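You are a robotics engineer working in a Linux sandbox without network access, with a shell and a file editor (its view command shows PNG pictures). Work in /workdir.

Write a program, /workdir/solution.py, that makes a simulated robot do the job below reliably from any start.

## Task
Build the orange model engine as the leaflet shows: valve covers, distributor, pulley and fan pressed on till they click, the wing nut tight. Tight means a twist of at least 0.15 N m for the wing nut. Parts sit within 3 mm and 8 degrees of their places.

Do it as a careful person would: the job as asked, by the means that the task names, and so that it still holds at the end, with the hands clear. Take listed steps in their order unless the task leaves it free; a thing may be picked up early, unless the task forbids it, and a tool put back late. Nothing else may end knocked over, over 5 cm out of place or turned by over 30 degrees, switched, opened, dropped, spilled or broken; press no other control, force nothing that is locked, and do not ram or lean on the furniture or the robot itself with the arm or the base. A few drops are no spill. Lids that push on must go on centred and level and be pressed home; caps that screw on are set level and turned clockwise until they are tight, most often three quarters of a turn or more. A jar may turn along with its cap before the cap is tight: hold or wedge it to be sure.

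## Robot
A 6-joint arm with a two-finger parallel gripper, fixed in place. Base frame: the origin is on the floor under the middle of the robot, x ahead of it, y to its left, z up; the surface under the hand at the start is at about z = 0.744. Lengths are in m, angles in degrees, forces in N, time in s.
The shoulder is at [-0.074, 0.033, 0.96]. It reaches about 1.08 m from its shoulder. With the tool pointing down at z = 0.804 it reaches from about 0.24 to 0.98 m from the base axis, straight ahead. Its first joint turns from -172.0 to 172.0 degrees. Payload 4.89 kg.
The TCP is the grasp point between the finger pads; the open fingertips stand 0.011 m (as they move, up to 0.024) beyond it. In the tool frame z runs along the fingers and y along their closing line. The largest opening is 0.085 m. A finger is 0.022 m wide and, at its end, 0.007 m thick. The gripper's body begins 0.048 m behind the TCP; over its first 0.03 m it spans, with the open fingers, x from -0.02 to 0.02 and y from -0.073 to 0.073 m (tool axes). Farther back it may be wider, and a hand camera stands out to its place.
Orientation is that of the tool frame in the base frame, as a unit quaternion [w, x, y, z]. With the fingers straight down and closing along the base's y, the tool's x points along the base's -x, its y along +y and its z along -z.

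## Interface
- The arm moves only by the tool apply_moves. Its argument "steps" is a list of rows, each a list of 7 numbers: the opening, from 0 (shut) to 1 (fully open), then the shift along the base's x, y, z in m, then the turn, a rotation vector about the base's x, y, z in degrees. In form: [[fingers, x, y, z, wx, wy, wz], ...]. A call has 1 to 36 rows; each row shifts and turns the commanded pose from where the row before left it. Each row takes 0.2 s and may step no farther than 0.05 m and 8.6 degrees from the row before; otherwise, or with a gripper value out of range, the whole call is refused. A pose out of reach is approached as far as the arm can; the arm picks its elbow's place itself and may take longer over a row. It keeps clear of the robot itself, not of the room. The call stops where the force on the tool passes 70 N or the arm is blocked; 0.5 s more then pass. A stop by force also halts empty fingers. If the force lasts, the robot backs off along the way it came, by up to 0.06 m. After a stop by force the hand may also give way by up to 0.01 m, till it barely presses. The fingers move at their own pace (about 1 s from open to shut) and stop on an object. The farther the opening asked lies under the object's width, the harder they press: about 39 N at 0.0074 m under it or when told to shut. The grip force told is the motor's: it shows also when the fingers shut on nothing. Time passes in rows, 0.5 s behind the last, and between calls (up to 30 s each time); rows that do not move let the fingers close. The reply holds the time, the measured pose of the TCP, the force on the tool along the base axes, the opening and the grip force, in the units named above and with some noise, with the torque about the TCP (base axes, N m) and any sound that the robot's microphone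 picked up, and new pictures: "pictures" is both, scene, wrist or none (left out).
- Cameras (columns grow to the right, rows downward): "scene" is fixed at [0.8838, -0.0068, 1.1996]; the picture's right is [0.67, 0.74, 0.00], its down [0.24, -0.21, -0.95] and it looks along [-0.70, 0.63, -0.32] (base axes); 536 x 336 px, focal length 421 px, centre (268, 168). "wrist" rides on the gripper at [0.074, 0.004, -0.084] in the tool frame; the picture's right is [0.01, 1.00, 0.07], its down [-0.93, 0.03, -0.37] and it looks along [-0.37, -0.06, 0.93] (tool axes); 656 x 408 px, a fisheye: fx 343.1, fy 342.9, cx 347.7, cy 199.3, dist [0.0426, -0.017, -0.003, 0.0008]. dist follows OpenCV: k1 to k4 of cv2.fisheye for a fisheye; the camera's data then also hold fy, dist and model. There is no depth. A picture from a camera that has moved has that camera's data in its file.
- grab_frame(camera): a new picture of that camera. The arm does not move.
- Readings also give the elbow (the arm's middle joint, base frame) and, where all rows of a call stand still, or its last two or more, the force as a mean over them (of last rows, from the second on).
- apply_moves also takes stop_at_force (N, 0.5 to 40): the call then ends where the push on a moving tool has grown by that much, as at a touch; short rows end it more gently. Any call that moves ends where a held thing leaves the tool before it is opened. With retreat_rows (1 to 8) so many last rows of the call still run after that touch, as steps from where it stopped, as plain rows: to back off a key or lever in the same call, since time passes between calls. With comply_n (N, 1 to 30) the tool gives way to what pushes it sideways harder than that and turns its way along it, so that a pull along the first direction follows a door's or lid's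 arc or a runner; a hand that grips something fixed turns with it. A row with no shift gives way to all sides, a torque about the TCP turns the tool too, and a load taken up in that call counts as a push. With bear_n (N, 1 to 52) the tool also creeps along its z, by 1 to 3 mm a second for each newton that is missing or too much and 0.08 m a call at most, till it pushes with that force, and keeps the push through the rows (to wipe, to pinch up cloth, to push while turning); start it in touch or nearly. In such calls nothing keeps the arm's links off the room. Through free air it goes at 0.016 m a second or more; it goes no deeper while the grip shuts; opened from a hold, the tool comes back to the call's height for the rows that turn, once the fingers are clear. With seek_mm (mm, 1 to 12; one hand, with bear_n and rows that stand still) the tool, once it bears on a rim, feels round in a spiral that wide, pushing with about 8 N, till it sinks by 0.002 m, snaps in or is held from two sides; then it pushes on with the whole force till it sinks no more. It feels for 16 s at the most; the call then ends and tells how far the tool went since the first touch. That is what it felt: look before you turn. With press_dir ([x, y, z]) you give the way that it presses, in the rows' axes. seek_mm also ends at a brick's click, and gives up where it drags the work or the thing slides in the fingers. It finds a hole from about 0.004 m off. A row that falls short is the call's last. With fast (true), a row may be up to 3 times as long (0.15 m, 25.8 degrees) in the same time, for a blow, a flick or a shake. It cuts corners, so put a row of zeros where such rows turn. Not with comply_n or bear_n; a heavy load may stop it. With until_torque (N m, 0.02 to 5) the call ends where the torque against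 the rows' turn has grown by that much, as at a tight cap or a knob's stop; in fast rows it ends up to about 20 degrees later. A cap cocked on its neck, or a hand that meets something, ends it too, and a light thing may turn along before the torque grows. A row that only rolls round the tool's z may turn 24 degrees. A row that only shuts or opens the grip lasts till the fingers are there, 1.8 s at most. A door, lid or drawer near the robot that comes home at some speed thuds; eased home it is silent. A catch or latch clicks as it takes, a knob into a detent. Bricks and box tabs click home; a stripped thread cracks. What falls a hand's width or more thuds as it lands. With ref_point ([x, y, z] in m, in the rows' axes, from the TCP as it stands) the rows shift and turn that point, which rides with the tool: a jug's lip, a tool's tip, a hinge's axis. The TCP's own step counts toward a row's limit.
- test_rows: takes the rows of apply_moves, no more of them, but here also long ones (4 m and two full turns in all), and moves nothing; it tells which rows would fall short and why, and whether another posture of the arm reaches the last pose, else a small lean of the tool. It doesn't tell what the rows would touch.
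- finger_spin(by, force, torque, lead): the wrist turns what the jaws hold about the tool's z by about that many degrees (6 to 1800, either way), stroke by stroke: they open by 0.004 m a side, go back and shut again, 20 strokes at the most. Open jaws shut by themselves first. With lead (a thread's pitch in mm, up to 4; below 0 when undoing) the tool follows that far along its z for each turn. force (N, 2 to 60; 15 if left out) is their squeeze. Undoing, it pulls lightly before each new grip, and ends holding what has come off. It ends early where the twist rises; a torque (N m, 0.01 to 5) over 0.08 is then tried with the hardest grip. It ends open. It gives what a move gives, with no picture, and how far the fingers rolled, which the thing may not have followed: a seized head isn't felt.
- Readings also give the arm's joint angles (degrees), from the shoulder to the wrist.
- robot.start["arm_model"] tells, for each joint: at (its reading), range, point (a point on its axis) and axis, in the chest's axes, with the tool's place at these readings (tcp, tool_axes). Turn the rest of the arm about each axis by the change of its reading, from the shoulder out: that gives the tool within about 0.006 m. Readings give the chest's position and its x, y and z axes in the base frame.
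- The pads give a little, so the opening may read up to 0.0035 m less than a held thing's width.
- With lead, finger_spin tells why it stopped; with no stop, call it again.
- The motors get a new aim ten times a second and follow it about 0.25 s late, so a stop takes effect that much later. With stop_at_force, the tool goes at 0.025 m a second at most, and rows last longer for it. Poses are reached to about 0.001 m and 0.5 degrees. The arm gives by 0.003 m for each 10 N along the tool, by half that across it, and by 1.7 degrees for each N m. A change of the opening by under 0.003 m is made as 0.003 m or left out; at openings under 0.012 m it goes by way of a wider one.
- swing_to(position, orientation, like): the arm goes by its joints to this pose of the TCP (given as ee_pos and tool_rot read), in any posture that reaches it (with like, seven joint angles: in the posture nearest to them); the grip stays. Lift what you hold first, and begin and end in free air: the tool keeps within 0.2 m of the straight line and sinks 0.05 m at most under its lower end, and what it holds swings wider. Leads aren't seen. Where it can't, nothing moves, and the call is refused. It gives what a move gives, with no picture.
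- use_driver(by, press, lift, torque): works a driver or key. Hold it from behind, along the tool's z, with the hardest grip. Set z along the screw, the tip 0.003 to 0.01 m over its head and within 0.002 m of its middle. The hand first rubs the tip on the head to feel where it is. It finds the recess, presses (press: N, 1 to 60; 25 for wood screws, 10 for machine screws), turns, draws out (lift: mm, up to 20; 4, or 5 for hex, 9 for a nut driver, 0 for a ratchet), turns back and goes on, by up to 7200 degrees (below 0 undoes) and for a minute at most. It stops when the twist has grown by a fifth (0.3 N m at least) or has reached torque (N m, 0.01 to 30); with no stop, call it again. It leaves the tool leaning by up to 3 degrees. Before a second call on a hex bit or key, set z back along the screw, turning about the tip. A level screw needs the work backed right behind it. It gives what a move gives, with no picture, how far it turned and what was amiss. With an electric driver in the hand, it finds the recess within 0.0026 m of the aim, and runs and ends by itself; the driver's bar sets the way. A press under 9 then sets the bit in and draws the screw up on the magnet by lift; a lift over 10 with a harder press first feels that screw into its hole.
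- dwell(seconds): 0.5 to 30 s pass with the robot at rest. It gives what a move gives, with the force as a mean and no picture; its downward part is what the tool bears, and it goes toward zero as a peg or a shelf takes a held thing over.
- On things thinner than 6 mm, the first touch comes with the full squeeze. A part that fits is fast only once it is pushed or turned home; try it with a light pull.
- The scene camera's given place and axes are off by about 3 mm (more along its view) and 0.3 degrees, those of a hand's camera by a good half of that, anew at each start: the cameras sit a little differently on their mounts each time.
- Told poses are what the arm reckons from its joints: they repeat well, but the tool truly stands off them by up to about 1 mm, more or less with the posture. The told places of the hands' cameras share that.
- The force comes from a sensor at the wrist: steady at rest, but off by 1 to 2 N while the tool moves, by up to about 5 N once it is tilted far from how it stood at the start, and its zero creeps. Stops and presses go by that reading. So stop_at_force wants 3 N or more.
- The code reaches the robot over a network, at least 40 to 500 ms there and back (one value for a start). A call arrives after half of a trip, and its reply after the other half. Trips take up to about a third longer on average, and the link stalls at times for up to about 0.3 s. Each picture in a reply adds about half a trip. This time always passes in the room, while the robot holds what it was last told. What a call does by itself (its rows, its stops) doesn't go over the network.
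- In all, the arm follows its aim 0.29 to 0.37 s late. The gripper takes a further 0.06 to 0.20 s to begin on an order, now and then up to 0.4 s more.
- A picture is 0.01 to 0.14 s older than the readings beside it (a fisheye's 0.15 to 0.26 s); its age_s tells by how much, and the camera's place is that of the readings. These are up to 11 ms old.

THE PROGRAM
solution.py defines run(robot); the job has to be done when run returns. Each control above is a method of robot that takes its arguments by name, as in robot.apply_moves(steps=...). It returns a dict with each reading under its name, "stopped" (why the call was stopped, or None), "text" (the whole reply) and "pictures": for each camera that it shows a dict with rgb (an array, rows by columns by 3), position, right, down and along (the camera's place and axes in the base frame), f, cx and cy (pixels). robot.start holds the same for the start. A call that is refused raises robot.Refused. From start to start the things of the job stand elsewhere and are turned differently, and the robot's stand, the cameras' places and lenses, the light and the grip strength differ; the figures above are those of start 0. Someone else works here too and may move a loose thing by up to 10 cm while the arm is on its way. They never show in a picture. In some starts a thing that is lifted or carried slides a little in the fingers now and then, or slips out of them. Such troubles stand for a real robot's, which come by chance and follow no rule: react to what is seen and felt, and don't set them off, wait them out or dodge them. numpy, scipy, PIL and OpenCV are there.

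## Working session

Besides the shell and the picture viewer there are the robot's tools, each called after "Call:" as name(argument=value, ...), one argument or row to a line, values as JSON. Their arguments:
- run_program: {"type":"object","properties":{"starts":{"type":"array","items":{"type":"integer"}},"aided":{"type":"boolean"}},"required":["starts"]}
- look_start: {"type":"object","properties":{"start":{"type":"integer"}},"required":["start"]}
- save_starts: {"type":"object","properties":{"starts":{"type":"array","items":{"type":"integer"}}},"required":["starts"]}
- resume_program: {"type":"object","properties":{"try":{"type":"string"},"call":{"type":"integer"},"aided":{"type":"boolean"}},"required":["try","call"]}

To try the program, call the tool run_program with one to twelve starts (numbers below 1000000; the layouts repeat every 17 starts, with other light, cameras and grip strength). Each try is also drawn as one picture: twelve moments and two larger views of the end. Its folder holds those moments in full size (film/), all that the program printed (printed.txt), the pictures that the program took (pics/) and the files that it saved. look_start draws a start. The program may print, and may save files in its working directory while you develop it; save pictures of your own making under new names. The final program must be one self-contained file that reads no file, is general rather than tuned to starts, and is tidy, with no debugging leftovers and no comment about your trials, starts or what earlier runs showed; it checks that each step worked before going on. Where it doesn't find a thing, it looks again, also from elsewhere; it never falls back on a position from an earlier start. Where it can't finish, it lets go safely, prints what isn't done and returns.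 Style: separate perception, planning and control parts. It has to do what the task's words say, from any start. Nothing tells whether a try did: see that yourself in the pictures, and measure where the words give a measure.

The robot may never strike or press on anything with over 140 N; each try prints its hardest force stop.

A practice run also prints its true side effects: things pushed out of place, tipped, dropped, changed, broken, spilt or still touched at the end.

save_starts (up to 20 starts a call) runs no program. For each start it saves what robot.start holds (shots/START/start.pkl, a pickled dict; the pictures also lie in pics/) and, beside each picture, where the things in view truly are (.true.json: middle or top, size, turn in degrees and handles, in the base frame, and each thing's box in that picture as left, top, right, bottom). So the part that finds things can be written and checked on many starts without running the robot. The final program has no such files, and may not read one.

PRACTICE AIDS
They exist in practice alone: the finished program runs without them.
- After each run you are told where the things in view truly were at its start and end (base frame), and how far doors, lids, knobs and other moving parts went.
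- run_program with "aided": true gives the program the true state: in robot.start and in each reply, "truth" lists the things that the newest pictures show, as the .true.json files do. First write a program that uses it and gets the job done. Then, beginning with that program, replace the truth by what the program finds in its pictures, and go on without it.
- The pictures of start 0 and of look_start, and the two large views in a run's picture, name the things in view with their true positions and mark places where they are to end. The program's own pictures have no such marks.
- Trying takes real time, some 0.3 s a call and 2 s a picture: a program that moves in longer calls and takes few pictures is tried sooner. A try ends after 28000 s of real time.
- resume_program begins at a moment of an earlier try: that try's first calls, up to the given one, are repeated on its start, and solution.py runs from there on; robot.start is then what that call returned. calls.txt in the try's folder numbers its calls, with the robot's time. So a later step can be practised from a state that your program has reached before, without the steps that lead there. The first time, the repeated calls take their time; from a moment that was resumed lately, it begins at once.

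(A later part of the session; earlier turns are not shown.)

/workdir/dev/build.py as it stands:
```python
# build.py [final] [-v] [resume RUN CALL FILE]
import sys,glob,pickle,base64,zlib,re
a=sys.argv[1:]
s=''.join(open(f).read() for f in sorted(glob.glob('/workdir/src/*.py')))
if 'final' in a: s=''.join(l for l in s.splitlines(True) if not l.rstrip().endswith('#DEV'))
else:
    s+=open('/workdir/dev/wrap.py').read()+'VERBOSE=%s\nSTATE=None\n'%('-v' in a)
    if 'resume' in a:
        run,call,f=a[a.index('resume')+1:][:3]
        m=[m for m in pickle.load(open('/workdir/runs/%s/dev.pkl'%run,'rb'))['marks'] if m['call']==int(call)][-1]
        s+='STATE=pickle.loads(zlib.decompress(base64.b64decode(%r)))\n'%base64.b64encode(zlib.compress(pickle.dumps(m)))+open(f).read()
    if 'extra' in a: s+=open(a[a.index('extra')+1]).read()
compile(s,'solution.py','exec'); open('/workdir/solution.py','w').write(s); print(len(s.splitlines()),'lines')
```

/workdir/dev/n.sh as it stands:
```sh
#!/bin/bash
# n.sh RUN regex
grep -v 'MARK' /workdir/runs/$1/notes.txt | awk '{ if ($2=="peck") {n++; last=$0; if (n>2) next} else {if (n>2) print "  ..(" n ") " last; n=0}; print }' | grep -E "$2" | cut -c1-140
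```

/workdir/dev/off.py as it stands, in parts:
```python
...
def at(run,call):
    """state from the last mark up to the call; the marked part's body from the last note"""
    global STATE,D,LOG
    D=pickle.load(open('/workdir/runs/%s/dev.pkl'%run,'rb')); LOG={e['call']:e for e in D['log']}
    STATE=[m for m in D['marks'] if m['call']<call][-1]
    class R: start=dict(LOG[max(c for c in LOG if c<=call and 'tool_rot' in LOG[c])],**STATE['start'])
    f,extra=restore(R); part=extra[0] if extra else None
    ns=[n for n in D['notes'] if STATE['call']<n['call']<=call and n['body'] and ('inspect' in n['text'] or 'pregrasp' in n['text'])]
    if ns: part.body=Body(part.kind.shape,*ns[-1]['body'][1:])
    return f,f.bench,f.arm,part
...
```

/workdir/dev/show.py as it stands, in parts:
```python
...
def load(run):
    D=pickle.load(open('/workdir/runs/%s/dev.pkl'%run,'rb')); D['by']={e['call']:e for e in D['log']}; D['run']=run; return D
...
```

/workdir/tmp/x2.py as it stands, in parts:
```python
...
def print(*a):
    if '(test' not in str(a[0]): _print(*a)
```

Call:
run_program(
  starts=[102,103,104,105,106,107,108,109,110,111],
)

```text
start 102: the program ran to its end; ended at 1391 s after 557 calls; force stops 0; side effects: none; picture: runs/029_start102/film.png
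truly, at the start (base frame, m): intake manifold middle [0.119, 0.578, 0.757], turned -53.0 degrees; carburetor middle [0.145, 0.66, 0.757], turned 25.0 degrees; round air cleaner middle [0.043, 0.653, 0.754], turned -61.0 degrees; distributor middle [0.411, 0.679, 0.755], turned -38.0 degrees; finned valve cover middle [0.243, 0.494, 0.754], turned -143.0 degrees; finned valve cover middle [0.378, 0.447, 0.754], turned 87.0 degrees; crank pulley middle [0.449, 0.624, 0.753], turned 51.0 degrees; cooling fan middle [0.438, 0.522, 0.759], turned 157.0 degrees; wing nut middle [0.485, 0.473, 0.753], turned -148.0 degrees
truly, at the end (base frame, m): intake manifold middle [0.305, 0.633, 0.866], turned -6.0 degrees; carburetor middle [0.304, 0.633, 0.883], turned -6.0 degrees; round air cleaner middle [0.304, 0.632, 0.903], turned -7.0 degrees; distributor middle [0.299, 0.58, 0.872], turned -134.0 degrees; finned valve cover middle [0.351, 0.62, 0.857], turned 174.0 degrees; finned valve cover middle [0.257, 0.629, 0.857], turned 174.0 degrees; crank pulley middle [0.297, 0.558, 0.804], turned 174.0 degrees; cooling fan middle [0.296, 0.542, 0.838], turned 174.0 degrees; wing nut middle [0.304, 0.633, 0.92], turned 133.0 degrees; model engine leaflet middle [0.373, 0.839, 0.877], turned -5.0 degrees
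truly, parts that move: flat teal box right side turns from 90 (shut) to 0 (open) degrees: 0 at the start, 0 to 0 on the way, 0 at the end; flat teal box right front ear turns from 90 (shut) to 0 (open) degrees: -0 at the start, -0 to -0 on the way, -0 at the end; flat teal box right back ear turns from 90 (shut) to 0 (open) degrees: 0 at the start, 0 to 0 on the way, 0 at the end; flat teal box right lid wing turns from 90 (shut) to 0 (open) degrees: 0 at the start, 0 to 0 on the way, 0 at the end; flat teal box front wall turns from 90 (shut) to 0 (open) degrees: -0 at the start, -0 to -0 on the way, -0 at the end; flat teal box inner wall turns from 90 (shut) to 0 (open) degrees: 0 at the start, 0 to 0 on the way, 0 at the end; flat teal box wall top turns from 90 (shut) to 0 (open) degrees: -0 at the start, -0 to -0 on the way, -0 at the end
The engine is built.

start 103: the program ran to its end; ended at 1551 s after 575 calls; force stops 0; side effects: none; picture: runs/029_start103/film.png
truly, at the start (base frame, m): intake manifold middle [0.398, 0.623, 0.757], turned -45.0 degrees; carburetor middle [0.725, 0.278, 0.758], turned 29.0 degrees; round air cleaner middle [0.424, 0.366, 0.755], turned -141.0 degrees; distributor middle [0.67, 0.16, 0.756], turned -57.0 degrees; finned valve cover middle [0.648, 0.318, 0.755], turned -175.0 degrees; finned valve cover middle [0.714, 0.411, 0.755], turned -152.0 degrees; crank pulley middle [0.432, 0.437, 0.754], turned 44.0 degrees; cooling fan middle [0.828, 0.358, 0.76], turned 126.0 degrees; wing nut middle [0.482, 0.61, 0.754], turned -97.0 degrees
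truly, at the end (base frame, m): intake manifold middle [0.582, 0.43, 0.86], turned 145.0 degrees; carburetor middle [0.582, 0.43, 0.876], turned -35.0 degrees; round air cleaner middle [0.582, 0.43, 0.895], turned -135.0 degrees; distributor middle [0.553, 0.389, 0.866], turned -136.0 degrees; finned valve cover middle [0.614, 0.398, 0.852], turned 145.0 degrees; finned valve cover middle [0.541, 0.449, 0.852], turned -36.0 degrees; crank pulley middle [0.541, 0.372, 0.802], turned -35.0 degrees; cooling fan middle [0.533, 0.36, 0.834], turned -35.0 degrees; wing nut middle [0.582, 0.43, 0.911], turned -114.0 degrees; model engine leaflet middle [0.719, 0.604, 0.878], turned -35.0 degrees
truly, parts that move: flat teal box right side turns from 90 (shut) to 0 (open) degrees: 0 at the start, 0 to 0 on the way, 0 at the end; flat teal box right front ear turns from 90 (shut) to 0 (open) degrees: -0 at the start, -0 to -0 on the way, -0 at the end; flat teal box right back ear turns from 90 (shut) to 0 (open) degrees: 0 at the start, 0 to 0 on the way, 0 at the end; flat teal box right lid wing turns from 90 (shut) to 0 (open) degrees: 0 at the start, 0 to 0 on the way, 0 at the end; flat teal box back wall turns from 90 (shut) to 0 (open) degrees: -0 at the start, -0 to -0 on the way, -0 at the end; flat teal box front wall turns from 90 (shut) to 0 (open) degrees: -0 at the start, -0 to -0 on the way, -0 at the end
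intake manifold: it has been moved
intake manifold: it slipped out of the fingers
carburetor: it slipped out of the fingers
air cleaner: it slipped out of the fingers
The engine is built.

start 104: the program ran to its end; ended at 1129 s after 427 calls; force stops 0; side effects: none; picture: runs/029_start104/film.png
truly, at the start (base frame, m): intake manifold middle [0.409, 0.457, 0.756], turned -133.0 degrees; carburetor middle [0.785, 0.36, 0.756], turned 171.0 degrees; round air cleaner middle [0.39, 0.666, 0.753], turned -56.0 degrees; distributor middle [0.719, 0.252, 0.754], turned -57.0 degrees; finned valve cover middle [0.441, 0.56, 0.753], turned -93.0 degrees; finned valve cover middle [0.762, 0.436, 0.753], turned -54.0 degrees; crank pulley middle [0.847, 0.426, 0.752], turned -141.0 degrees; cooling fan middle [0.576, 0.339, 0.758], turned 44.0 degrees; wing nut middle [0.711, 0.547, 0.752], turned 164.0 degrees; flat teal box right front ear middle [0.181, 0.713, 0.744], turned to -0.0 degrees (shut 90.0, open 0.0); flat teal box inner wall middle [0.074, 0.735, 0.744], turned to 0.0 degrees (shut 90.0, open 0.0); flat teal box wall top middle [0.089, 0.754, 0.744], turned to -0.0 degrees (shut 90.0, open 0.0); flat teal box front wall middle [0.104, 0.774, 0.744], turned to -0.0 degrees (shut 90.0, open 0.0); flat teal box right side middle [0.237, 0.787, 0.744], turned to 0.0 degrees (shut 90.0, open 0.0)
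truly, at the end (base frame, m): intake manifold middle [0.627, 0.488, 0.868], turned -37.0 degrees; carburetor middle [0.627, 0.488, 0.886], turned 143.0 degrees; round air cleaner middle [0.627, 0.488, 0.907], turned -147.0 degrees; distributor middle [0.594, 0.444, 0.875], turned -128.0 degrees; finned valve cover middle [0.661, 0.451, 0.859], turned -37.0 degrees; finned valve cover middle [0.583, 0.51, 0.859], turned -37.0 degrees; crank pulley middle [0.58, 0.426, 0.805], turned -37.0 degrees; cooling fan middle [0.57, 0.413, 0.839], turned 143.0 degrees; wing nut middle [0.627, 0.487, 0.924], turned 72.0 degrees; model engine leaflet middle [0.764, 0.666, 0.876], turned -37.0 degrees
truly, parts that move: flat teal box right front ear turns from 90 (shut) to 0 (open) degrees: -0 at the start, -0 to -0 on the way, -0 at the end; flat teal box inner wall turns from 90 (shut) to 0 (open) degrees: 0 at the start, 0 to 0 on the way, 0 at the end; flat teal box wall top turns from 90 (shut) to 0 (open) degrees: -0 at the start, -0 to -0 on the way, -0 at the end; flat teal box front wall turns from 90 (shut) to 0 (open) degrees: -0 at the start, -0 to -0 on the way, -0 at the end; flat teal box right side turns from 90 (shut) to 0 (open) degrees: 0 at the start, 0 to 0 on the way, 0 at the end; flat teal box right back ear turns from 90 (shut) to 0 (open) degrees: 0 at the start, 0 to 0 on the way, 0 at the end; flat teal box right lid wing turns from 90 (shut) to 0 (open) degrees: 0 at the start, 0 to 0 on the way, 0 at the end
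The engine is built.

start 105: the program ran to its end; ended at 1099 s after 463 calls; force stops 0; side effects: none; picture: runs/029_start105/film.png
truly, at the start (base frame, m): intake manifold middle [0.397, 0.47, 0.747], turned 145.0 degrees; carburetor middle [0.509, 0.437, 0.747], turned 60.0 degrees; round air cleaner middle [0.527, 0.585, 0.745], turned -15.0 degrees; distributor middle [0.302, 0.425, 0.746], turned 38.0 degrees; finned valve cover middle [0.018, 0.54, 0.744], turned 72.0 degrees; finned valve cover middle [0.418, 0.583, 0.744], turned -81.0 degrees; crank pulley middle [0.423, 0.387, 0.744], turned -93.0 degrees; cooling fan middle [0.189, 0.447, 0.749], turned 1.0 degrees; wing nut middle [0.161, 0.605, 0.744], turned -47.0 degrees
truly, at the end (base frame, m): intake manifold middle [0.289, 0.578, 0.845], turned 169.0 degrees; carburetor middle [0.289, 0.578, 0.861], turned 169.0 degrees; round air cleaner middle [0.289, 0.579, 0.879], turned -6.0 degrees; distributor middle [0.28, 0.531, 0.852], turned -113.0 degrees; finned valve cover middle [0.329, 0.563, 0.837], turned 169.0 degrees; finned valve cover middle [0.245, 0.579, 0.837], turned -11.0 degrees; crank pulley middle [0.276, 0.511, 0.79], turned -11.0 degrees; cooling fan middle [0.273, 0.497, 0.82], turned -11.0 degrees; wing nut middle [0.289, 0.578, 0.895], turned 16.0 degrees; model engine leaflet middle [0.332, 0.801, 0.868], turned -11.0 degrees
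truly, parts that move: flat teal box right side turns from 90 (shut) to 0 (open) degrees: 0 at the start, 0 to 0 on the way, 0 at the end; flat teal box right front ear turns from 90 (shut) to 0 (open) degrees: -0 at the start, -0 to -0 on the way, -0 at the end; flat teal box right back ear turns from 90 (shut) to 0 (open) degrees: 0 at the start, 0 to 0 on the way, 0 at the end; flat teal box right lid wing turns from 90 (shut) to 0 (open) degrees: 0 at the start, 0 to 0 on the way, 0 at the end; flat teal box front wall turns from 90 (shut) to 0 (open) degrees: -0 at the start, -0 to -0 on the way, -0 at the end; flat teal box wall top turns from 90 (shut) to 0 (open) degrees: -0 at the start, -0 to -0 on the way, -0 at the end; flat teal box inner wall turns from 90 (shut) to 0 (open) degrees: 0 at the start, 0 to 0 on the way, 0 at the end
pulley: it has been moved
The engine is built.

start 106: the program ran to its end; ended at 1353 s after 536 calls; force stops 1, the hardest at 293 N; side effects: none; picture: runs/029_start106/film.png
truly, at the start (base frame, m): intake manifold middle [0.908, -0.196, 0.759], turned -48.0 degrees; carburetor middle [0.732, -0.231, 0.759], turned 35.0 degrees; round air cleaner middle [0.642, 0.061, 0.757], turned -5.0 degrees; distributor middle [0.685, -0.155, 0.758], turned -97.0 degrees; finned valve cover middle [0.748, 0.054, 0.756], turned -94.0 degrees; finned valve cover middle [0.826, 0.164, 0.756], turned 178.0 degrees; crank pulley middle [0.898, -0.077, 0.755], turned 23.0 degrees; cooling fan middle [0.802, -0.348, 0.762], turned 20.0 degrees; wing nut middle [0.63, -0.069, 0.756], turned -139.0 degrees
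truly, at the end (base frame, m): intake manifold middle [0.817, -0.087, 0.871], turned -77.0 degrees; carburetor middle [0.817, -0.087, 0.888], turned 101.0 degrees; round air cleaner middle [0.817, -0.086, 0.909], turned 144.0 degrees; distributor middle [0.764, -0.1, 0.878], turned -149.0 degrees; finned valve cover middle [0.797, -0.042, 0.862], turned -76.0 degrees; finned valve cover middle [0.82, -0.136, 0.862], turned -76.0 degrees; crank pulley middle [0.742, -0.105, 0.808], turned 104.0 degrees; cooling fan middle [0.726, -0.109, 0.842], turned 104.0 degrees; wing nut middle [0.817, -0.087, 0.926], turned 177.0 degrees; model engine leaflet middle [1.036, -0.034, 0.879], turned -76.0 degrees
truly, parts that move: flat teal box right side turns from 90 (shut) to 0 (open) degrees: 0 at the start, 0 to 0 on the way, 0 at the end; flat teal box right front ear turns from 90 (shut) to 0 (open) degrees: -0 at the start, -0 to -0 on the way, -0 at the end; flat teal box right back ear turns from 90 (shut) to 0 (open) degrees: 0 at the start, 0 to 0 on the way, 0 at the end; flat teal box right lid wing turns from 90 (shut) to 0 (open) degrees: 0 at the start, 0 to 0 on the way, 0 at the end; flat teal box back wall turns from 90 (shut) to 0 (open) degrees: -0 at the start, -0 to -0 on the way, -0 at the end; flat teal box front wall turns from 90 (shut) to 0 (open) degrees: -0 at the start, -0 to -0 on the way, -0 at the end; flat teal box wall top turns from 90 (shut) to 0 (open) degrees: -0 at the start, -0 to -0 on the way, -0 at the end; flat teal box inner wall turns from 90 (shut) to 0 (open) degrees: 0 at the start, 0 to 0 on the way, 0 at the end
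The engine is built.

start 107: the program ran to its end; ended at 1113 s after 434 calls; force stops 0; side effects: none; picture: runs/029_start107/film.png
truly, at the start (base frame, m): intake manifold middle [0.444, 0.408, 0.759], turned -118.0 degrees; carburetor middle [0.353, 0.496, 0.759], turned -173.0 degrees; round air cleaner middle [0.356, 0.409, 0.757], turned -108.0 degrees; distributor middle [0.464, 0.267, 0.757], turned -166.0 degrees; finned valve cover middle [0.477, 0.455, 0.756], turned 49.0 degrees; finned valve cover middle [0.687, 0.228, 0.756], turned 145.0 degrees; crank pulley middle [0.586, 0.17, 0.755], turned -166.0 degrees; cooling fan middle [0.609, 0.302, 0.761], turned -40.0 degrees; wing nut middle [0.655, 0.264, 0.755], turned 119.0 degrees
truly, at the end (base frame, m): intake manifold middle [0.569, 0.386, 0.865], turned 138.0 degrees; carburetor middle [0.569, 0.386, 0.882], turned 138.0 degrees; round air cleaner middle [0.569, 0.386, 0.902], turned -120.0 degrees; distributor middle [0.534, 0.348, 0.872], turned -143.0 degrees; finned valve cover middle [0.598, 0.349, 0.857], turned -42.0 degrees; finned valve cover middle [0.529, 0.411, 0.857], turned 137.0 degrees; crank pulley middle [0.519, 0.332, 0.805], turned -42.0 degrees; cooling fan middle [0.509, 0.32, 0.838], turned 138.0 degrees; wing nut middle [0.569, 0.386, 0.919], turned 118.0 degrees; model engine leaflet middle [0.684, 0.576, 0.879], turned -41.0 degrees
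truly, parts that move: flat teal box right side turns from 90 (shut) to 0 (open) degrees: 0 at the start, 0 to 0 on the way, 0 at the end; flat teal box right front ear turns from 90 (shut) to 0 (open) degrees: -0 at the start, -0 to -0 on the way, -0 at the end; flat teal box right back ear turns from 90 (shut) to 0 (open) degrees: 0 at the start, 0 to 0 on the way, 0 at the end; flat teal box right lid wing turns from 90 (shut) to 0 (open) degrees: 0 at the start, 0 to 0 on the way, 0 at the end; flat teal box back wall turns from 90 (shut) to 0 (open) degrees: -0 at the start, -0 to -0 on the way, -0 at the end; flat teal box wall top turns from 90 (shut) to 0 (open) degrees: -0 at the start, -0 to -0 on the way, -0 at the end; flat teal box front wall turns from 90 (shut) to 0 (open) degrees: -0 at the start, -0 to -0 on the way, -0 at the end; flat teal box inner wall turns from 90 (shut) to 0 (open) degrees: 0 at the start, 0 to 0 on the way, 0 at the end
The engine is built.

start 108: the program ran to its end; ended at 1056 s after 434 calls; force stops 0; side effects: none; picture: runs/029_start108/film.png
truly, at the start (base frame, m): intake manifold middle [0.405, 0.555, 0.758], turned -7.0 degrees; carburetor middle [0.118, 0.575, 0.759], turned -69.0 degrees; round air cleaner middle [0.156, 0.691, 0.756], turned 80.0 degrees; distributor middle [0.549, 0.538, 0.757], turned -99.0 degrees; finned valve cover middle [0.258, 0.703, 0.756], turned -107.0 degrees; finned valve cover middle [0.58, 0.686, 0.756], turned -94.0 degrees; crank pulley middle [0.545, 0.612, 0.755], turned 171.0 degrees; cooling fan middle [0.271, 0.546, 0.761], turned -29.0 degrees; wing nut middle [0.298, 0.608, 0.755], turned 163.0 degrees
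truly, at the end (base frame, m): intake manifold middle [0.409, 0.69, 0.868], turned 172.0 degrees; carburetor middle [0.41, 0.69, 0.885], turned -8.0 degrees; round air cleaner middle [0.41, 0.69, 0.905], turned 123.0 degrees; distributor middle [0.402, 0.637, 0.875], turned -106.0 degrees; finned valve cover middle [0.361, 0.688, 0.859], turned -8.0 degrees; finned valve cover middle [0.455, 0.676, 0.859], turned -7.0 degrees; crank pulley middle [0.4, 0.615, 0.806], turned -7.0 degrees; cooling fan middle [0.398, 0.6, 0.84], turned -7.0 degrees; wing nut middle [0.409, 0.69, 0.922], turned 22.0 degrees; model engine leaflet middle [0.434, 0.908, 0.878], turned -7.0 degrees
truly, parts that move: flat teal box right side turns from 90 (shut) to 0 (open) degrees: 0 at the start, 0 to 0 on the way, 0 at the end; flat teal box right front ear turns from 90 (shut) to 0 (open) degrees: -0 at the start, -0 to -0 on the way, -0 at the end; flat teal box right back ear turns from 90 (shut) to 0 (open) degrees: 0 at the start, 0 to 0 on the way, 0 at the end; flat teal box right lid wing turns from 90 (shut) to 0 (open) degrees: 0 at the start, 0 to 0 on the way, 0 at the end; flat teal box inner wall turns from 90 (shut) to 0 (open) degrees: 0 at the start, 0 to 0 on the way, 0 at the end; flat teal box wall top turns from 90 (shut) to 0 (open) degrees: -0 at the start, -0 to -0 on the way, -0 at the end; flat teal box front wall turns from 90 (shut) to 0 (open) degrees: -0 at the start, -0 to -0 on the way, -0 at the end
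The engine is built.

start 109: the program ran to its end; ended at 1032 s after 431 calls; force stops 0; side effects: none; picture: runs/029_start109/film.png
truly, at the start (base frame, m): intake manifold middle [0.42, 0.619, 0.745], turned 170.0 degrees; carburetor middle [0.286, 0.531, 0.746], turned 98.0 degrees; round air cleaner middle [0.641, 0.37, 0.743], turned 156.0 degrees; distributor middle [0.669, 0.237, 0.744], turned 136.0 degrees; finned valve cover middle [0.387, 0.432, 0.743], turned -145.0 degrees; finned valve cover middle [0.682, 0.459, 0.743], turned -22.0 degrees; crank pulley middle [0.559, 0.589, 0.742], turned 103.0 degrees; cooling fan middle [0.579, 0.268, 0.748], turned 11.0 degrees; wing nut middle [0.743, 0.409, 0.742], turned 83.0 degrees
truly, at the end (base frame, m): intake manifold middle [0.537, 0.499, 0.855], turned 149.0 degrees; carburetor middle [0.537, 0.499, 0.872], turned 149.0 degrees; round air cleaner middle [0.537, 0.498, 0.893], turned -175.0 degrees; distributor middle [0.509, 0.453, 0.862], turned -130.0 degrees; finned valve cover middle [0.573, 0.467, 0.846], turned 149.0 degrees; finned valve cover middle [0.492, 0.517, 0.846], turned -31.0 degrees; crank pulley middle [0.497, 0.434, 0.793], turned 149.0 degrees; cooling fan middle [0.489, 0.42, 0.827], turned 149.0 degrees; wing nut middle [0.537, 0.499, 0.91], turned -18.0 degrees; model engine leaflet middle [0.647, 0.693, 0.865], turned -32.0 degrees
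truly, parts that move: flat teal box right side turns from 90 (shut) to 0 (open) degrees: 0 at the start, 0 to 0 on the way, 0 at the end; flat teal box right front ear turns from 90 (shut) to 0 (open) degrees: -0 at the start, -0 to -0 on the way, -0 at the end; flat teal box right back ear turns from 90 (shut) to 0 (open) degrees: 0 at the start, 0 to 0 on the way, 0 at the end; flat teal box right lid wing turns from 90 (shut) to 0 (open) degrees: 0 at the start, 0 to 0 on the way, 0 at the end; flat teal box front wall turns from 90 (shut) to 0 (open) degrees: -0 at the start, -0 to -0 on the way, -0 at the end; flat teal box back wall turns from 90 (shut) to 0 (open) degrees: -0 at the start, -0 to -0 on the way, -0 at the end; flat teal box wall top turns from 90 (shut) to 0 (open) degrees: -0 at the start, -0 to -0 on the way, -0 at the end; flat teal box inner wall turns from 90 (shut) to 0 (open) degrees: 0 at the start, 0 to 0 on the way, 0 at the end
The engine is built.

start 110: the program ran to its end; ended at 1167 s after 521 calls; force stops 0; side effects: none; picture: runs/029_start110/film.png
truly, at the start (base frame, m): intake manifold middle [0.038, 0.533, 0.748], turned -89.0 degrees; carburetor middle [0.371, 0.689, 0.748], turned -158.0 degrees; round air cleaner middle [0.31, 0.591, 0.746], turned 122.0 degrees; distributor middle [0.349, 0.55, 0.747], turned 22.0 degrees; finned valve cover middle [-0.008, 0.631, 0.745], turned 99.0 degrees; finned valve cover middle [0.306, 0.691, 0.745], turned 15.0 degrees; crank pulley middle [0.136, 0.481, 0.744], turned 86.0 degrees; cooling fan middle [-0.107, 0.516, 0.749], turned -71.0 degrees; wing nut middle [0.274, 0.547, 0.745], turned 19.0 degrees
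truly, at the end (base frame, m): intake manifold middle [0.165, 0.653, 0.847], turned 11.0 degrees; carburetor middle [0.165, 0.653, 0.863], turned -169.0 degrees; round air cleaner middle [0.165, 0.652, 0.881], turned 161.0 degrees; distributor middle [0.174, 0.605, 0.853], turned -131.0 degrees; finned valve cover middle [0.124, 0.637, 0.839], turned -169.0 degrees; finned valve cover middle [0.209, 0.654, 0.839], turned 11.0 degrees; crank pulley middle [0.178, 0.586, 0.791], turned -169.0 degrees; cooling fan middle [0.181, 0.572, 0.822], turned 11.0 degrees; wing nut middle [0.165, 0.653, 0.896], turned 62.0 degrees; model engine leaflet middle [0.137, 0.869, 0.869], turned 10.0 degrees
truly, parts that move: flat teal box right side turns from 90 (shut) to 0 (open) degrees: 0 at the start, 0 to 0 on the way, 0 at the end; flat teal box right front ear turns from 90 (shut) to 0 (open) degrees: -0 at the start, -0 to -0 on the way, -0 at the end; flat teal box right back ear turns from 90 (shut) to 0 (open) degrees: 0 at the start, 0 to 0 on the way, 0 at the end; flat teal box right lid wing turns from 90 (shut) to 0 (open) degrees: 0 at the start, 0 to 0 on the way, 0 at the end; flat teal box front wall turns from 90 (shut) to 0 (open) degrees: -0 at the start, -0 to -0 on the way, -0 at the end; flat teal box wall top turns from 90 (shut) to 0 (open) degrees: -0 at the start, -0 to -0 on the way, -0 at the end; flat teal box inner wall turns from 90 (shut) to 0 (open) degrees: 0 at the start, 0 to 0 on the way, 0 at the end
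The engine is built.

start 111: the program ran to its end; ended at 1155 s after 461 calls; force stops 0; side effects: none; picture: runs/029_start111/film.png
truly, at the start (base frame, m): intake manifold middle [0.462, 0.568, 0.746], turned -67.0 degrees; carburetor middle [0.52, 0.424, 0.747], turned 49.0 degrees; round air cleaner middle [0.427, 0.477, 0.744], turned 101.0 degrees; distributor middle [0.733, 0.277, 0.745], turned 104.0 degrees; finned valve cover middle [0.44, 0.367, 0.744], turned -60.0 degrees; finned valve cover middle [0.818, 0.217, 0.744], turned -94.0 degrees; crank pulley middle [0.499, 0.297, 0.743], turned -159.0 degrees; cooling fan middle [0.503, 0.217, 0.749], turned 3.0 degrees; wing nut middle [0.674, 0.101, 0.743], turned -159.0 degrees; flat teal box inner wall middle [0.149, 0.694, 0.735], turned to 0.0 degrees (shut 90.0, open 0.0); flat teal box right front ear middle [0.248, 0.648, 0.735], turned to -0.0 degrees (shut 90.0, open 0.0); flat teal box wall top middle [0.168, 0.709, 0.735], turned to -0.0 degrees (shut 90.0, open 0.0); flat teal box front wall middle [0.187, 0.725, 0.735], turned to -0.0 degrees (shut 90.0, open 0.0); boxed car middle [0.324, 0.637, 0.749], turned 52.0 degrees
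truly, at the end (base frame, m): intake manifold middle [0.629, 0.324, 0.853], turned -51.0 degrees; carburetor middle [0.629, 0.324, 0.87], turned 129.0 degrees; round air cleaner middle [0.629, 0.324, 0.89], turned 141.0 degrees; distributor middle [0.589, 0.291, 0.86], turned -151.0 degrees; finned valve cover middle [0.652, 0.283, 0.844], turned -51.0 degrees; finned valve cover middle [0.594, 0.355, 0.844], turned -51.0 degrees; crank pulley middle [0.572, 0.277, 0.793], turned 129.0 degrees; cooling fan middle [0.56, 0.268, 0.826], turned 129.0 degrees; wing nut middle [0.629, 0.324, 0.906], turned -13.0 degrees; model engine leaflet middle [0.762, 0.504, 0.867], turned -52.0 degrees
truly, parts that move: flat teal box inner wall turns from 90 (shut) to 0 (open) degrees: 0 at the start, 0 to 0 on the way, 0 at the end; flat teal box right front ear turns from 90 (shut) to 0 (open) degrees: -0 at the start, -0 to -0 on the way, -0 at the end; flat teal box wall top turns from 90 (shut) to 0 (open) degrees: -0 at the start, -0 to -0 on the way, -0 at the end; flat teal box front wall turns from 90 (shut) to 0 (open) degrees: -0 at the start, -0 to -0 on the way, -0 at the end; flat teal box right side turns from 90 (shut) to 0 (open) degrees: 0 at the start, 0 to 0 on the way, 0 at the end; flat teal box right back ear turns from 90 (shut) to 0 (open) degrees: 0 at the start, 0 to 0 on the way, 0 at the end; flat teal box right lid wing turns from 90 (shut) to 0 (open) degrees: 0 at the start, 0 to 0 on the way, 0 at the end; flat teal box back wall turns from 90 (shut) to 0 (open) degrees: -0 at the start, -0 to -0 on the way, -0 at the end
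The engine is built.
```

```bash
cd /workdir && ls runs/029_start106 runs/029_start106/film | head -30; head -5 runs/029_start106/calls.txt | cut -c1-250; grep -n -i -E 'force (on|pass)|passed|70 N|blocked' runs/029_start106/calls.txt | cut -c1-300 | head
```

```text
runs/029_start106:
calls.txt
film
film.png
pics
printed.txt
solution.py

runs/029_start106/film:
00_0s.png
01_41s.png
02_104s.png
03_160s.png
04_248s.png
05_343s.png
06_430s.png
07_591s.png
08_812s.png
09_1008s.png
10_1179s.png
11_1353s.png
1 0.4 s test_rows
2 4.0 s apply_moves
3 5.3 s apply_moves
4 9.6 s apply_moves
5 9.8 s test_rows
```

```bash
cd /workdir && awk '{ $1="";$2="";$3=""; print}' runs/029_start106/calls.txt | cut -c1-90 | sort | uniq -c | sort -rn | head; ls runs/029_start106/pics | head -5; ls runs/029_start106/pics | wc -l; cat runs/029_start106/pics/003*wrist.json 2>/dev/null | head -c 700
```

```text
    467    apply_moves
     69    test_rows
000_scene.json
000_scene.png
000_wrist.json
000_wrist.png
003_wrist.json
196
{"position": [0.6812, -0.1054, 1.1737], "right": [0.1515, 0.9884, 0.0025], "down": [0.9555, -0.1472, 0.2557], "along": [0.2531, -0.0364, -0.9667], "f": 344.8, "cx": 330.0, "cy": 202.5, "fy": 344.5, "dist": [0.0519, -0.0012, -0.0019, -0.0001], "model": "fisheye", "age_s": 0.175}
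```

View /workdir/runs/029_start106/film.png

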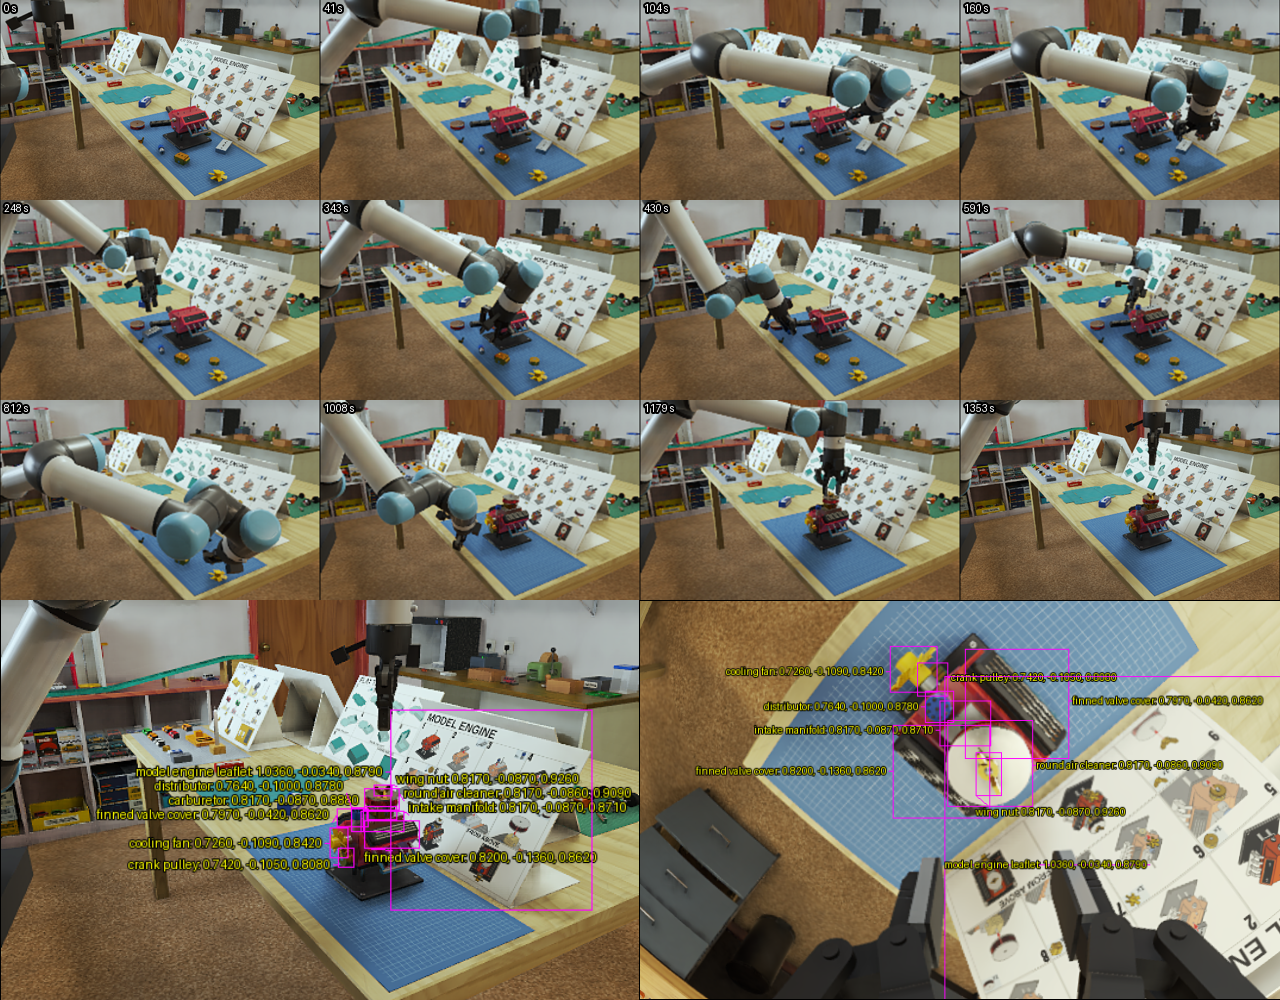

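```bash
cd /workdir && python dev/build.py
```

```text
2213 lines
```

Call:
run_program(
  starts=[106,112],
  aided=true,
)

```text
start 106: the program ran to its end; ended at 1291 s after 495 calls; force stops 0; side effects: none; picture: runs/030_start106/film.png
truly, at the start (base frame, m): intake manifold middle [0.908, -0.196, 0.759], turned -48.0 degrees; carburetor middle [0.732, -0.231, 0.759], turned 35.0 degrees; round air cleaner middle [0.642, 0.061, 0.757], turned -5.0 degrees; distributor middle [0.685, -0.155, 0.758], turned -97.0 degrees; finned valve cover middle [0.748, 0.054, 0.756], turned -94.0 degrees; finned valve cover middle [0.826, 0.164, 0.756], turned 178.0 degrees; crank pulley middle [0.898, -0.077, 0.755], turned 23.0 degrees; cooling fan middle [0.802, -0.348, 0.762], turned 20.0 degrees; wing nut middle [0.63, -0.069, 0.756], turned -139.0 degrees
truly, at the end (base frame, m): intake manifold middle [0.817, -0.087, 0.871], turned -76.0 degrees; carburetor middle [0.817, -0.088, 0.888], turned 104.0 degrees; round air cleaner middle [0.817, -0.087, 0.909], turned -4.0 degrees; distributor middle [0.764, -0.1, 0.878], turned -153.0 degrees; finned valve cover middle [0.797, -0.042, 0.862], turned -77.0 degrees; finned valve cover middle [0.82, -0.136, 0.862], turned -76.0 degrees; crank pulley middle [0.742, -0.105, 0.808], turned 104.0 degrees; cooling fan middle [0.726, -0.109, 0.842], turned 104.0 degrees; wing nut middle [0.817, -0.087, 0.926], turned 177.0 degrees; model engine leaflet middle [1.036, -0.034, 0.879], turned -76.0 degrees
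truly, parts that move: flat teal box right side turns from 90 (shut) to 0 (open) degrees: 0 at the start, 0 to 0 on the way, 0 at the end; flat teal box right front ear turns from 90 (shut) to 0 (open) degrees: -0 at the start, -0 to -0 on the way, -0 at the end; flat teal box right back ear turns from 90 (shut) to 0 (open) degrees: 0 at the start, 0 to 0 on the way, 0 at the end; flat teal box right lid wing turns from 90 (shut) to 0 (open) degrees: 0 at the start, 0 to 0 on the way, 0 at the end; flat teal box back wall turns from 90 (shut) to 0 (open) degrees: -0 at the start, -0 to -0 on the way, -0 at the end; flat teal box front wall turns from 90 (shut) to 0 (open) degrees: -0 at the start, -0 to -0 on the way, -0 at the end; flat teal box wall top turns from 90 (shut) to 0 (open) degrees: -0 at the start, -0 to -0 on the way, -0 at the end; flat teal box inner wall turns from 90 (shut) to 0 (open) degrees: 0 at the start, 0 to 0 on the way, 0 at the end
The engine is built.
calls 495 real 1392s cpu 173s

start 112: the program ran to its end; ended at 1626 s after 620 calls; force stops 0; side effects: none; picture: runs/030_start112/film.png
truly, at the start (base frame, m): intake manifold middle [0.482, 0.572, 0.75], turned -56.0 degrees; carburetor middle [0.616, 0.526, 0.751], turned 28.0 degrees; round air cleaner middle [0.587, 0.599, 0.749], turned 47.0 degrees; distributor middle [0.406, 0.788, 0.749], turned 11.0 degrees; finned valve cover middle [0.312, 0.591, 0.748], turned 18.0 degrees; finned valve cover middle [0.341, 0.728, 0.748], turned 12.0 degrees; crank pulley middle [0.581, 0.704, 0.747], turned 43.0 degrees; cooling fan middle [0.532, 0.534, 0.753], turned 155.0 degrees; wing nut middle [0.126, 0.623, 0.746], turned 140.0 degrees; flat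 teal box right front ear middle [-0.059, 0.709, 0.74], turned to -0.0 degrees (shut 90.0, open 0.0); flat teal box inner wall middle [-0.165, 0.684, 0.74], turned to 0.0 degrees (shut 90.0, open 0.0); flat teal box wall top middle [-0.16, 0.708, 0.74], turned to -0.0 degrees (shut 90.0, open 0.0); flat teal box front wall middle [-0.154, 0.732, 0.74], turned to -0.0 degrees (shut 90.0, open 0.0); boxed car middle [0.043, 0.816, 0.757], turned 26.0 degrees; flat teal box right side middle [-0.039, 0.799, 0.74], turned to 0.0 degrees (shut 90.0, open 0.0); flat teal box middle [-0.134, 0.821, 0.74], turned -13.0 degrees
truly, at the end (base frame, m): intake manifold middle [0.44, 0.689, 0.85], turned -13.0 degrees; carburetor middle [0.44, 0.689, 0.866], turned -13.0 degrees; round air cleaner middle [0.441, 0.69, 0.885], turned 67.0 degrees; distributor middle [0.43, 0.642, 0.856], turned -145.0 degrees; finned valve cover middle [0.397, 0.691, 0.842], turned -13.0 degrees; finned valve cover middle [0.481, 0.673, 0.842], turned 168.0 degrees; crank pulley middle [0.426, 0.622, 0.794], turned 167.0 degrees; cooling fan middle [0.423, 0.608, 0.825], turned -13.0 degrees; wing nut middle [0.441, 0.689, 0.9], turned -41.0 degrees; model engine leaflet middle [0.49, 0.91, 0.872], turned -13.0 degrees
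truly, parts that move: flat teal box right front ear turns from 90 (shut) to 0 (open) degrees: -0 at the start, -0 to -0 on the way, -0 at the end; flat teal box inner wall turns from 90 (shut) to 0 (open) degrees: 0 at the start, 0 to 0 on the way, 0 at the end; flat teal box wall top turns from 90 (shut) to 0 (open) degrees: -0 at the start, -0 to -0 on the way, -0 at the end; flat teal box front wall turns from 90 (shut) to 0 (open) degrees: -0 at the start, -0 to -0 on the way, -0 at the end; flat teal box right side turns from 90 (shut) to 0 (open) degrees: 0 at the start, 0 to 0 on the way, 0 at the end; flat teal box right back ear turns from 90 (shut) to 0 (open) degrees: 0 at the start, 0 to 0 on the way, 0 at the end; flat teal box right lid wing turns from 90 (shut) to 0 (open) degrees: 0 at the start, 0 to 0 on the way, 0 at the end; flat teal box back wall turns from 90 (shut) to 0 (open) degrees: -0 at the start, -0 to -0 on the way, -0 at the end
The engine is built.
calls 620 real 1741s cpu 209s
```

```bash
cd /workdir && cat > dev/tl.py <<'EOF'
# tl.py RUN ENGINE_RUN a b: timeline of a run without a log
import sys,glob,json,pickle,numpy as np
run,er,a,b=sys.argv[1],sys.argv[2],int(sys.argv[3]),int(sys.argv[4])
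E=np.linalg.inv(pickle.load(open('/workdir/runs/%s/dev.pkl'%er,'rb'))['marks'][0]['engine'][2])
pics={int(f.split('/')[-1].split('_')[0]):json.load(open(f)) for f in glob.glob('/workdir/runs/%s/pics/*wrist.json'%run)}
t0=0; out=''
for l in open('/workdir/runs/%s/calls.txt'%run):
    n,t,_,name=l.split()[:4]; n=int(n); t=float(t)
    if a<=n<=b:
        if name=='test_rows': out+='\n%d T'%n
        elif n in pics: out+=' P%d%s'%(n,str(np.round(1000*(E@np.r_[pics[n]['position'],1])[:3]).astype(int).tolist()).replace(' ',''))
        else: out+=' %.1f'%(t-t0)
    t0=t
print(out)
EOF
python dev/tl.py 029_start106 030_start106 0 600 | awk 'NF>7' | cut -c1-700
```

```text
37 T P38[6,88,259] 1.6 1.2 2.8 P42[-67,50,200] 1.6 1.2
45 T 4.6 P47[106,55,238] 1.8 1.6 1.9 1.8
63 T 8.1 1.2 2.4 1.9 1.6 1.2
70 T P71[130,72,182] 3.0 1.8 1.6 P75[69,14,161] 1.9
88 T 4.8 P90[190,-38,145] 2.6 1.8 1.7 1.2
95 T 3.9 1.2 2.0 1.4 1.3 8.0 P102[-102,-101,182] 1.2 2.2 1.8 1.2 P107[-203,-129,145]
118 T 4.5 P120[-75,-178,151] 2.6 1.8 P123[4,-73,314] 1.2
125 T 8.0 2.1 3.0 1.9 P130[3,-73,229] 1.8 2.0
145 T 7.8 1.3 2.3 1.9 P150[106,-164,143] 1.3
152 T 8.0 P154[107,-161,143] 1.3 1.8 1.4 1.3 2.8 1.2 2.3 1.7 1.6 1.6 1.6 1.7 1.6 P168[-100,-99,181] 1.3 2.2
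182 T 8.0 1.1 P185[-71,-222,103] 2.4 1.9 1.6 P189[-10,-96,286]
190 T 7.2 1.3 2.0 1.5 P195[-11,-93,263] 2.6 1.2 2.2 1.6 1.7 1.6 1.6 1.7 P204[-18,-128,281] 1.7 1.6 1.6 1.9 P209[-241,78,182] 2.1
221 T P222[-321,97,149] 1.3 2.4 1.8 1.7 P227[-323,96,149]
228 T 3.2 P230[131,-83,209] 2.1 1.4 1.3 2.2 P235[119,-83,194] 2.2 1.6 1.6 1.7 1.6 1.6 1.7 1.6 1.8 1.3 2.1
257 T 8.0 P259[-71,-27,161] 1.2 2.6 1.8 P263[-176,-106,149] 1.2
265 T 6.7 P267[-176,-104,150] 1.7 1.5 1.2 P271[-128,-81,213] 1.3 2.0 1.7 1.6 P276[-115,-82,198] 1.7 1.6 1.6 1.7 1.6 1.6 1.7 1.8 1.3 P286[-141,-83,228]
287 T 2.9 1.4 2.5 P291[141,-41,174] 1.7 1.6 P294[90,38,144] 1.6 1.6 P297[270,-78,143] 1.6 1.6 1.7 2.0 P302[194,-25,180] 1.2 2.0
315 T 6.2 1.3 2.6 1.8 1.6 1.3
322 T 7.0 1.3 2.0 1.4 1.2 2.6 P329[4,-234,101] 2.1 1.6 1.7 1.6 1.6 1.7 1.6 1.7 1.6 2.0 1.3 2.5
352 T 4.3 1.2 P355[304,-25,171] 2.1 1.6 P358[162,-129,148]
359 T 6.0 1.2 2.0 P363[262,-77,197] 1.2 7.3 1.3 P367[262,-76,197] 1.8 1.2 P370[-4,-257,108]
381 T 2.4 1.3 2.5 1.9 1.6 P387[-19,-261,132]
388 T 4.4 1.2 P391[121,-107,183] 1.5 1.2 P394[82,-7,144] 1.2 2.2 P397[159,-206,146] 1.2 1.7
410 T 3.8 1.2 2.4 P414[4,-75,245] 1.6 1.2
417 T 6.5 1.2 1.9 P421[-186,-125,180] 1.2 2.5 P424[-291,-109,142] 1.7 1.8 P427[-112,-161,161] 2.0 6.1 1.6 P431[-200,-208,142] 2.1 6.0 2.2 6.1 P436[-202,-208,140] 6.8 2.3 P439[-25,-70,302] 2.0 6.0 2.1 6.0 P444[-25,-71,258] 6.5 2.2 P447[-25,-71,298] 2.0 6.5 2.0 P451[-101,-191,174] 2.0 6.0 P454[-139,-92,140] 6.0 2.0 6.5 P458[-13,-262,144] 6.1 1.8 6.5 P462[-22,-242,147] 6.1 2.0 6.1 P466[-22,-241,147] 6.1 2.0 P469[-82,5,308] 1.4 1.4 1.5 1.4 P474[-83,7,288] 1.5 2.5 1.5 1.4 1.4 1.5 1.4 2.7 6.0 1.8 2.9 1.4 1.4 1.5 1.4 1.4 1.5 1.4 1.5 1.4 1.4 1.4 1.5 1.8 1.0 2.1 4.2 1.7 6.0 2.0 6.1 1.6 6.0 1.9 2.4 1.4 1.5 1.4 1.4 1.5 1.4 1.4 1.5 1.4 1.4 1.5 1.4 1.8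 1.1 2.1 1.0 1.4 1.5 1.4 1.4 1.5 1.4 1.6 1.9 1.2 2.2 
```

```bash
cd /workdir && python - <<'EOF'
import pickle,glob
D=pickle.load(open('runs/030_start106/dev.pkl','rb'))
k=[e['call'] for e in D['log'] if 'wrist' in (e.get('pictures') or {})]
p=sorted(int(f.split('/')[-1].split('_')[0]) for f in glob.glob('runs/030_start106/pics/*wrist.json'))
nt=[sum(1 for e in D['log'] if e['call']<=c and e['name']=='apply_moves') for c in k]
print(list(zip(k,nt,p))[:8],list(zip(k,nt,p))[-3:])
EOF
```

```text
[(0, 0, 0), (3, 2, 3), (7, 5, 9), (10, 7, 13), (13, 9, 16), (16, 11, 20), (19, 13, 24), (22, 15, 28)] [(420, 351, 469), (425, 356, 475), (493, 424, 547)]
```

```bash
cd /workdir && sed -i 's/elif n in pics:/elif 0:/' dev/tl.py && for r in 029 030; do echo $r; python dev/tl.py ${r}_start106 030_start106 0 600 | awk 'NF>11' | cut -c1-420; done; dev/n.sh 030_start106 'seated|plan' | cut -c1-50 | tr '\n' ';'
```

```text
029
95 T 3.9 1.2 2.0 1.4 1.3 8.0 1.8 1.2 2.2 1.8 1.2 2.7
152 T 8.0 1.2 1.3 1.8 1.4 1.3 2.8 1.2 2.3 1.7 1.6 1.6 1.6 1.7 1.6 2.0 1.3 2.2
190 T 7.2 1.3 2.0 1.5 1.2 2.6 1.2 2.2 1.6 1.7 1.6 1.6 1.7 1.6 1.7 1.6 1.6 1.9 1.2 2.1
228 T 3.2 1.2 2.1 1.4 1.3 2.2 1.2 2.2 1.6 1.6 1.7 1.6 1.6 1.7 1.6 1.8 1.3 2.1
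265 T 6.7 1.2 1.7 1.5 1.2 2.6 1.3 2.0 1.7 1.6 1.6 1.7 1.6 1.6 1.7 1.6 1.6 1.7 1.8 1.3 3.2
287 T 2.9 1.4 2.5 1.6 1.7 1.6 1.7 1.6 1.6 1.7 1.6 1.6 1.7 2.0 2.1 1.2 2.0
322 T 7.0 1.3 2.0 1.4 1.2 2.6 1.3 2.1 1.6 1.7 1.6 1.6 1.7 1.6 1.7 1.6 2.0 1.3 2.5
359 T 6.0 1.2 2.0 1.5 1.2 7.3 1.3 2.1 1.8 1.2 2.6
388 T 4.4 1.2 2.0 1.5 1.2 5.1 1.2 2.2 1.8 1.2 1.7
417 T 6.5 1.2 1.9 1.5 1.2 2.5 1.3 1.7 1.8 6.1 2.0 6.1 1.6 6.0 2.1 6.0 2.2 6.1 2.0 6.8 2.3 6.1 2.0 6.0 2.1 6.0 2.0 6.5 2.2 6.1 2.0 6.5 2.0 6.1 2.0 6.0 2.3 6.0 2.0 6.5 2.2 6.1 1.8 6.5 2.2 6.1 2.0 6.1 2.2 6.1 2.0 4.3 1.4 1.4 1.5 1.4 1.4 1.5 2.5 1.5 1.4 1.4 1.5 1.4 2.7 6.0 1.8 2.9 1.4 1.4 1.5 1.4 1.4 1.5 1.4 1.5 1.4 1.4 1.4 1.5 1.8 1.0 2.1 4.2 1.7 6.0 2.0 6.1 1.6 6.0 1.9 2.4 1.4 1.5 1.4 1.4 1.5 1.4 1.4 1.5 1.4 1.4 1.5 1.
030
95 T 3.9 1.2 2.0 1.4 1.2 8.1 1.7 1.2 2.3 1.9 1.2 2.3
152 T 8.0 1.5 1.2 2.0 1.4 1.3 3.0 1.2 2.1 1.7 1.6 1.6 1.7 1.6 1.6 1.9 1.2 2.2
190 T 7.2 1.2 2.1 1.4 1.2 2.6 1.2 2.2 1.6 1.7 1.6 1.6 1.6 1.7 1.6 1.6 1.7 1.6 1.7 2.0 1.2 2.1
230 T 3.0 1.3 1.8 1.5 1.2 2.6 1.3 2.1 1.7 1.6 1.6 1.7 1.6 1.7 1.6 2.0 1.3 2.1
267 T 6.8 1.3 1.6 1.5 1.2 2.9 1.2 2.1 1.6 1.6 1.7 1.6 1.6 1.7 1.6 1.6 1.7 2.0 1.9 1.2 3.1
289 T 2.9 1.4 2.5 1.6 1.7 1.6 1.6 1.7 1.6 1.6 1.7 2.0 2.0 1.3 2.0
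322 T 7.1 1.2 2.0 1.4 1.6 2.7 1.2 2.2 1.6 1.6 1.7 1.6 1.6 1.7 1.6 1.6 1.9 1.2 2.5
359 T 6.1 1.2 2.0 1.4 1.3 7.2 1.3 2.1 1.6 1.9 1.2 2.6
389 T 4.5 1.2 2.0 1.5 1.2 5.1 1.3 2.1 1.9 1.2 1.6
418 T 6.4 1.2 1.8 1.4 1.2 2.2 1.3 1.7 1.8 6.0 2.1 6.9 2.6 6.0 2.1 6.0 1.8 6.1 2.0 6.0 2.3 6.0 1.9 6.4 1.8 6.1 2.0 6.4 1.9 6.0 1.9 6.0 1.6 6.1 2.0 7.0 2.7 6.1 2.0 7.0 2.7 6.1 1.9 6.0 1.9 6.0 2.0 6.1 1.8 6.0 1.9 7.0 2.5 6.0 1.9 8.2 2.6 6.0 2.1 8.9 2.8 6.0 1.9 4.0 1.4 1.4 1.5 1.4 1.5 1.4 1.4 1.5 1.6 1.8 1.3 2.1 4.1
61 plan lay 1.1 lean 0 0 tilt 0;86 plan mount 1.9 lean 1 0 tilt 0;106 seated intake manifold True 0.86 [ 0.  -0.2 -0;116 plan lay 0.6 lean 3 3 tilt 87;143 plan mount 1.4 lean 27 60 tilt 0;169 seated distributor True 0.5 [-0.6  0.2  0. ] [;180 plan mount 3.4 lean 1 40 tilt 40;211 seated valve cover True 0.67 [-0.1 -0.2 -0.4] ;221 plan mount 2.3 lean 1 40 tilt 40;247 seated valve cover True 0.77 [ 0.1 -0.5 -0.5] ;257 plan mount 2.0 lean 46 45 tilt 90;287 seated pulley False 0.71 [0.3 1.1 7.1] [-0.2  ;303 seated pulley True 0.62 [ 0.9 -0.7  4.7] [ 0.1;313 plan mount 1.6 lean 45 52 tilt 90;340 seated fan True 0.73 [-0.1  0.4  1.8] [-58.  -;350 plan mount 0.2 lean 1 0 tilt 0;370 seated carburetor True 0.68 [ 0.3 -0.1 -1.2] [;380 plan mount 0.0 lean 0 0 tilt 0;399 seated air cleaner True 0.53 [ 0.4 -0.8  0.4] ;409 plan mount 2.3 lean 0 0 tilt 0;493 seated wing nut True 0.64 [ 0.1 -0.  -0.6] [ 0;
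```

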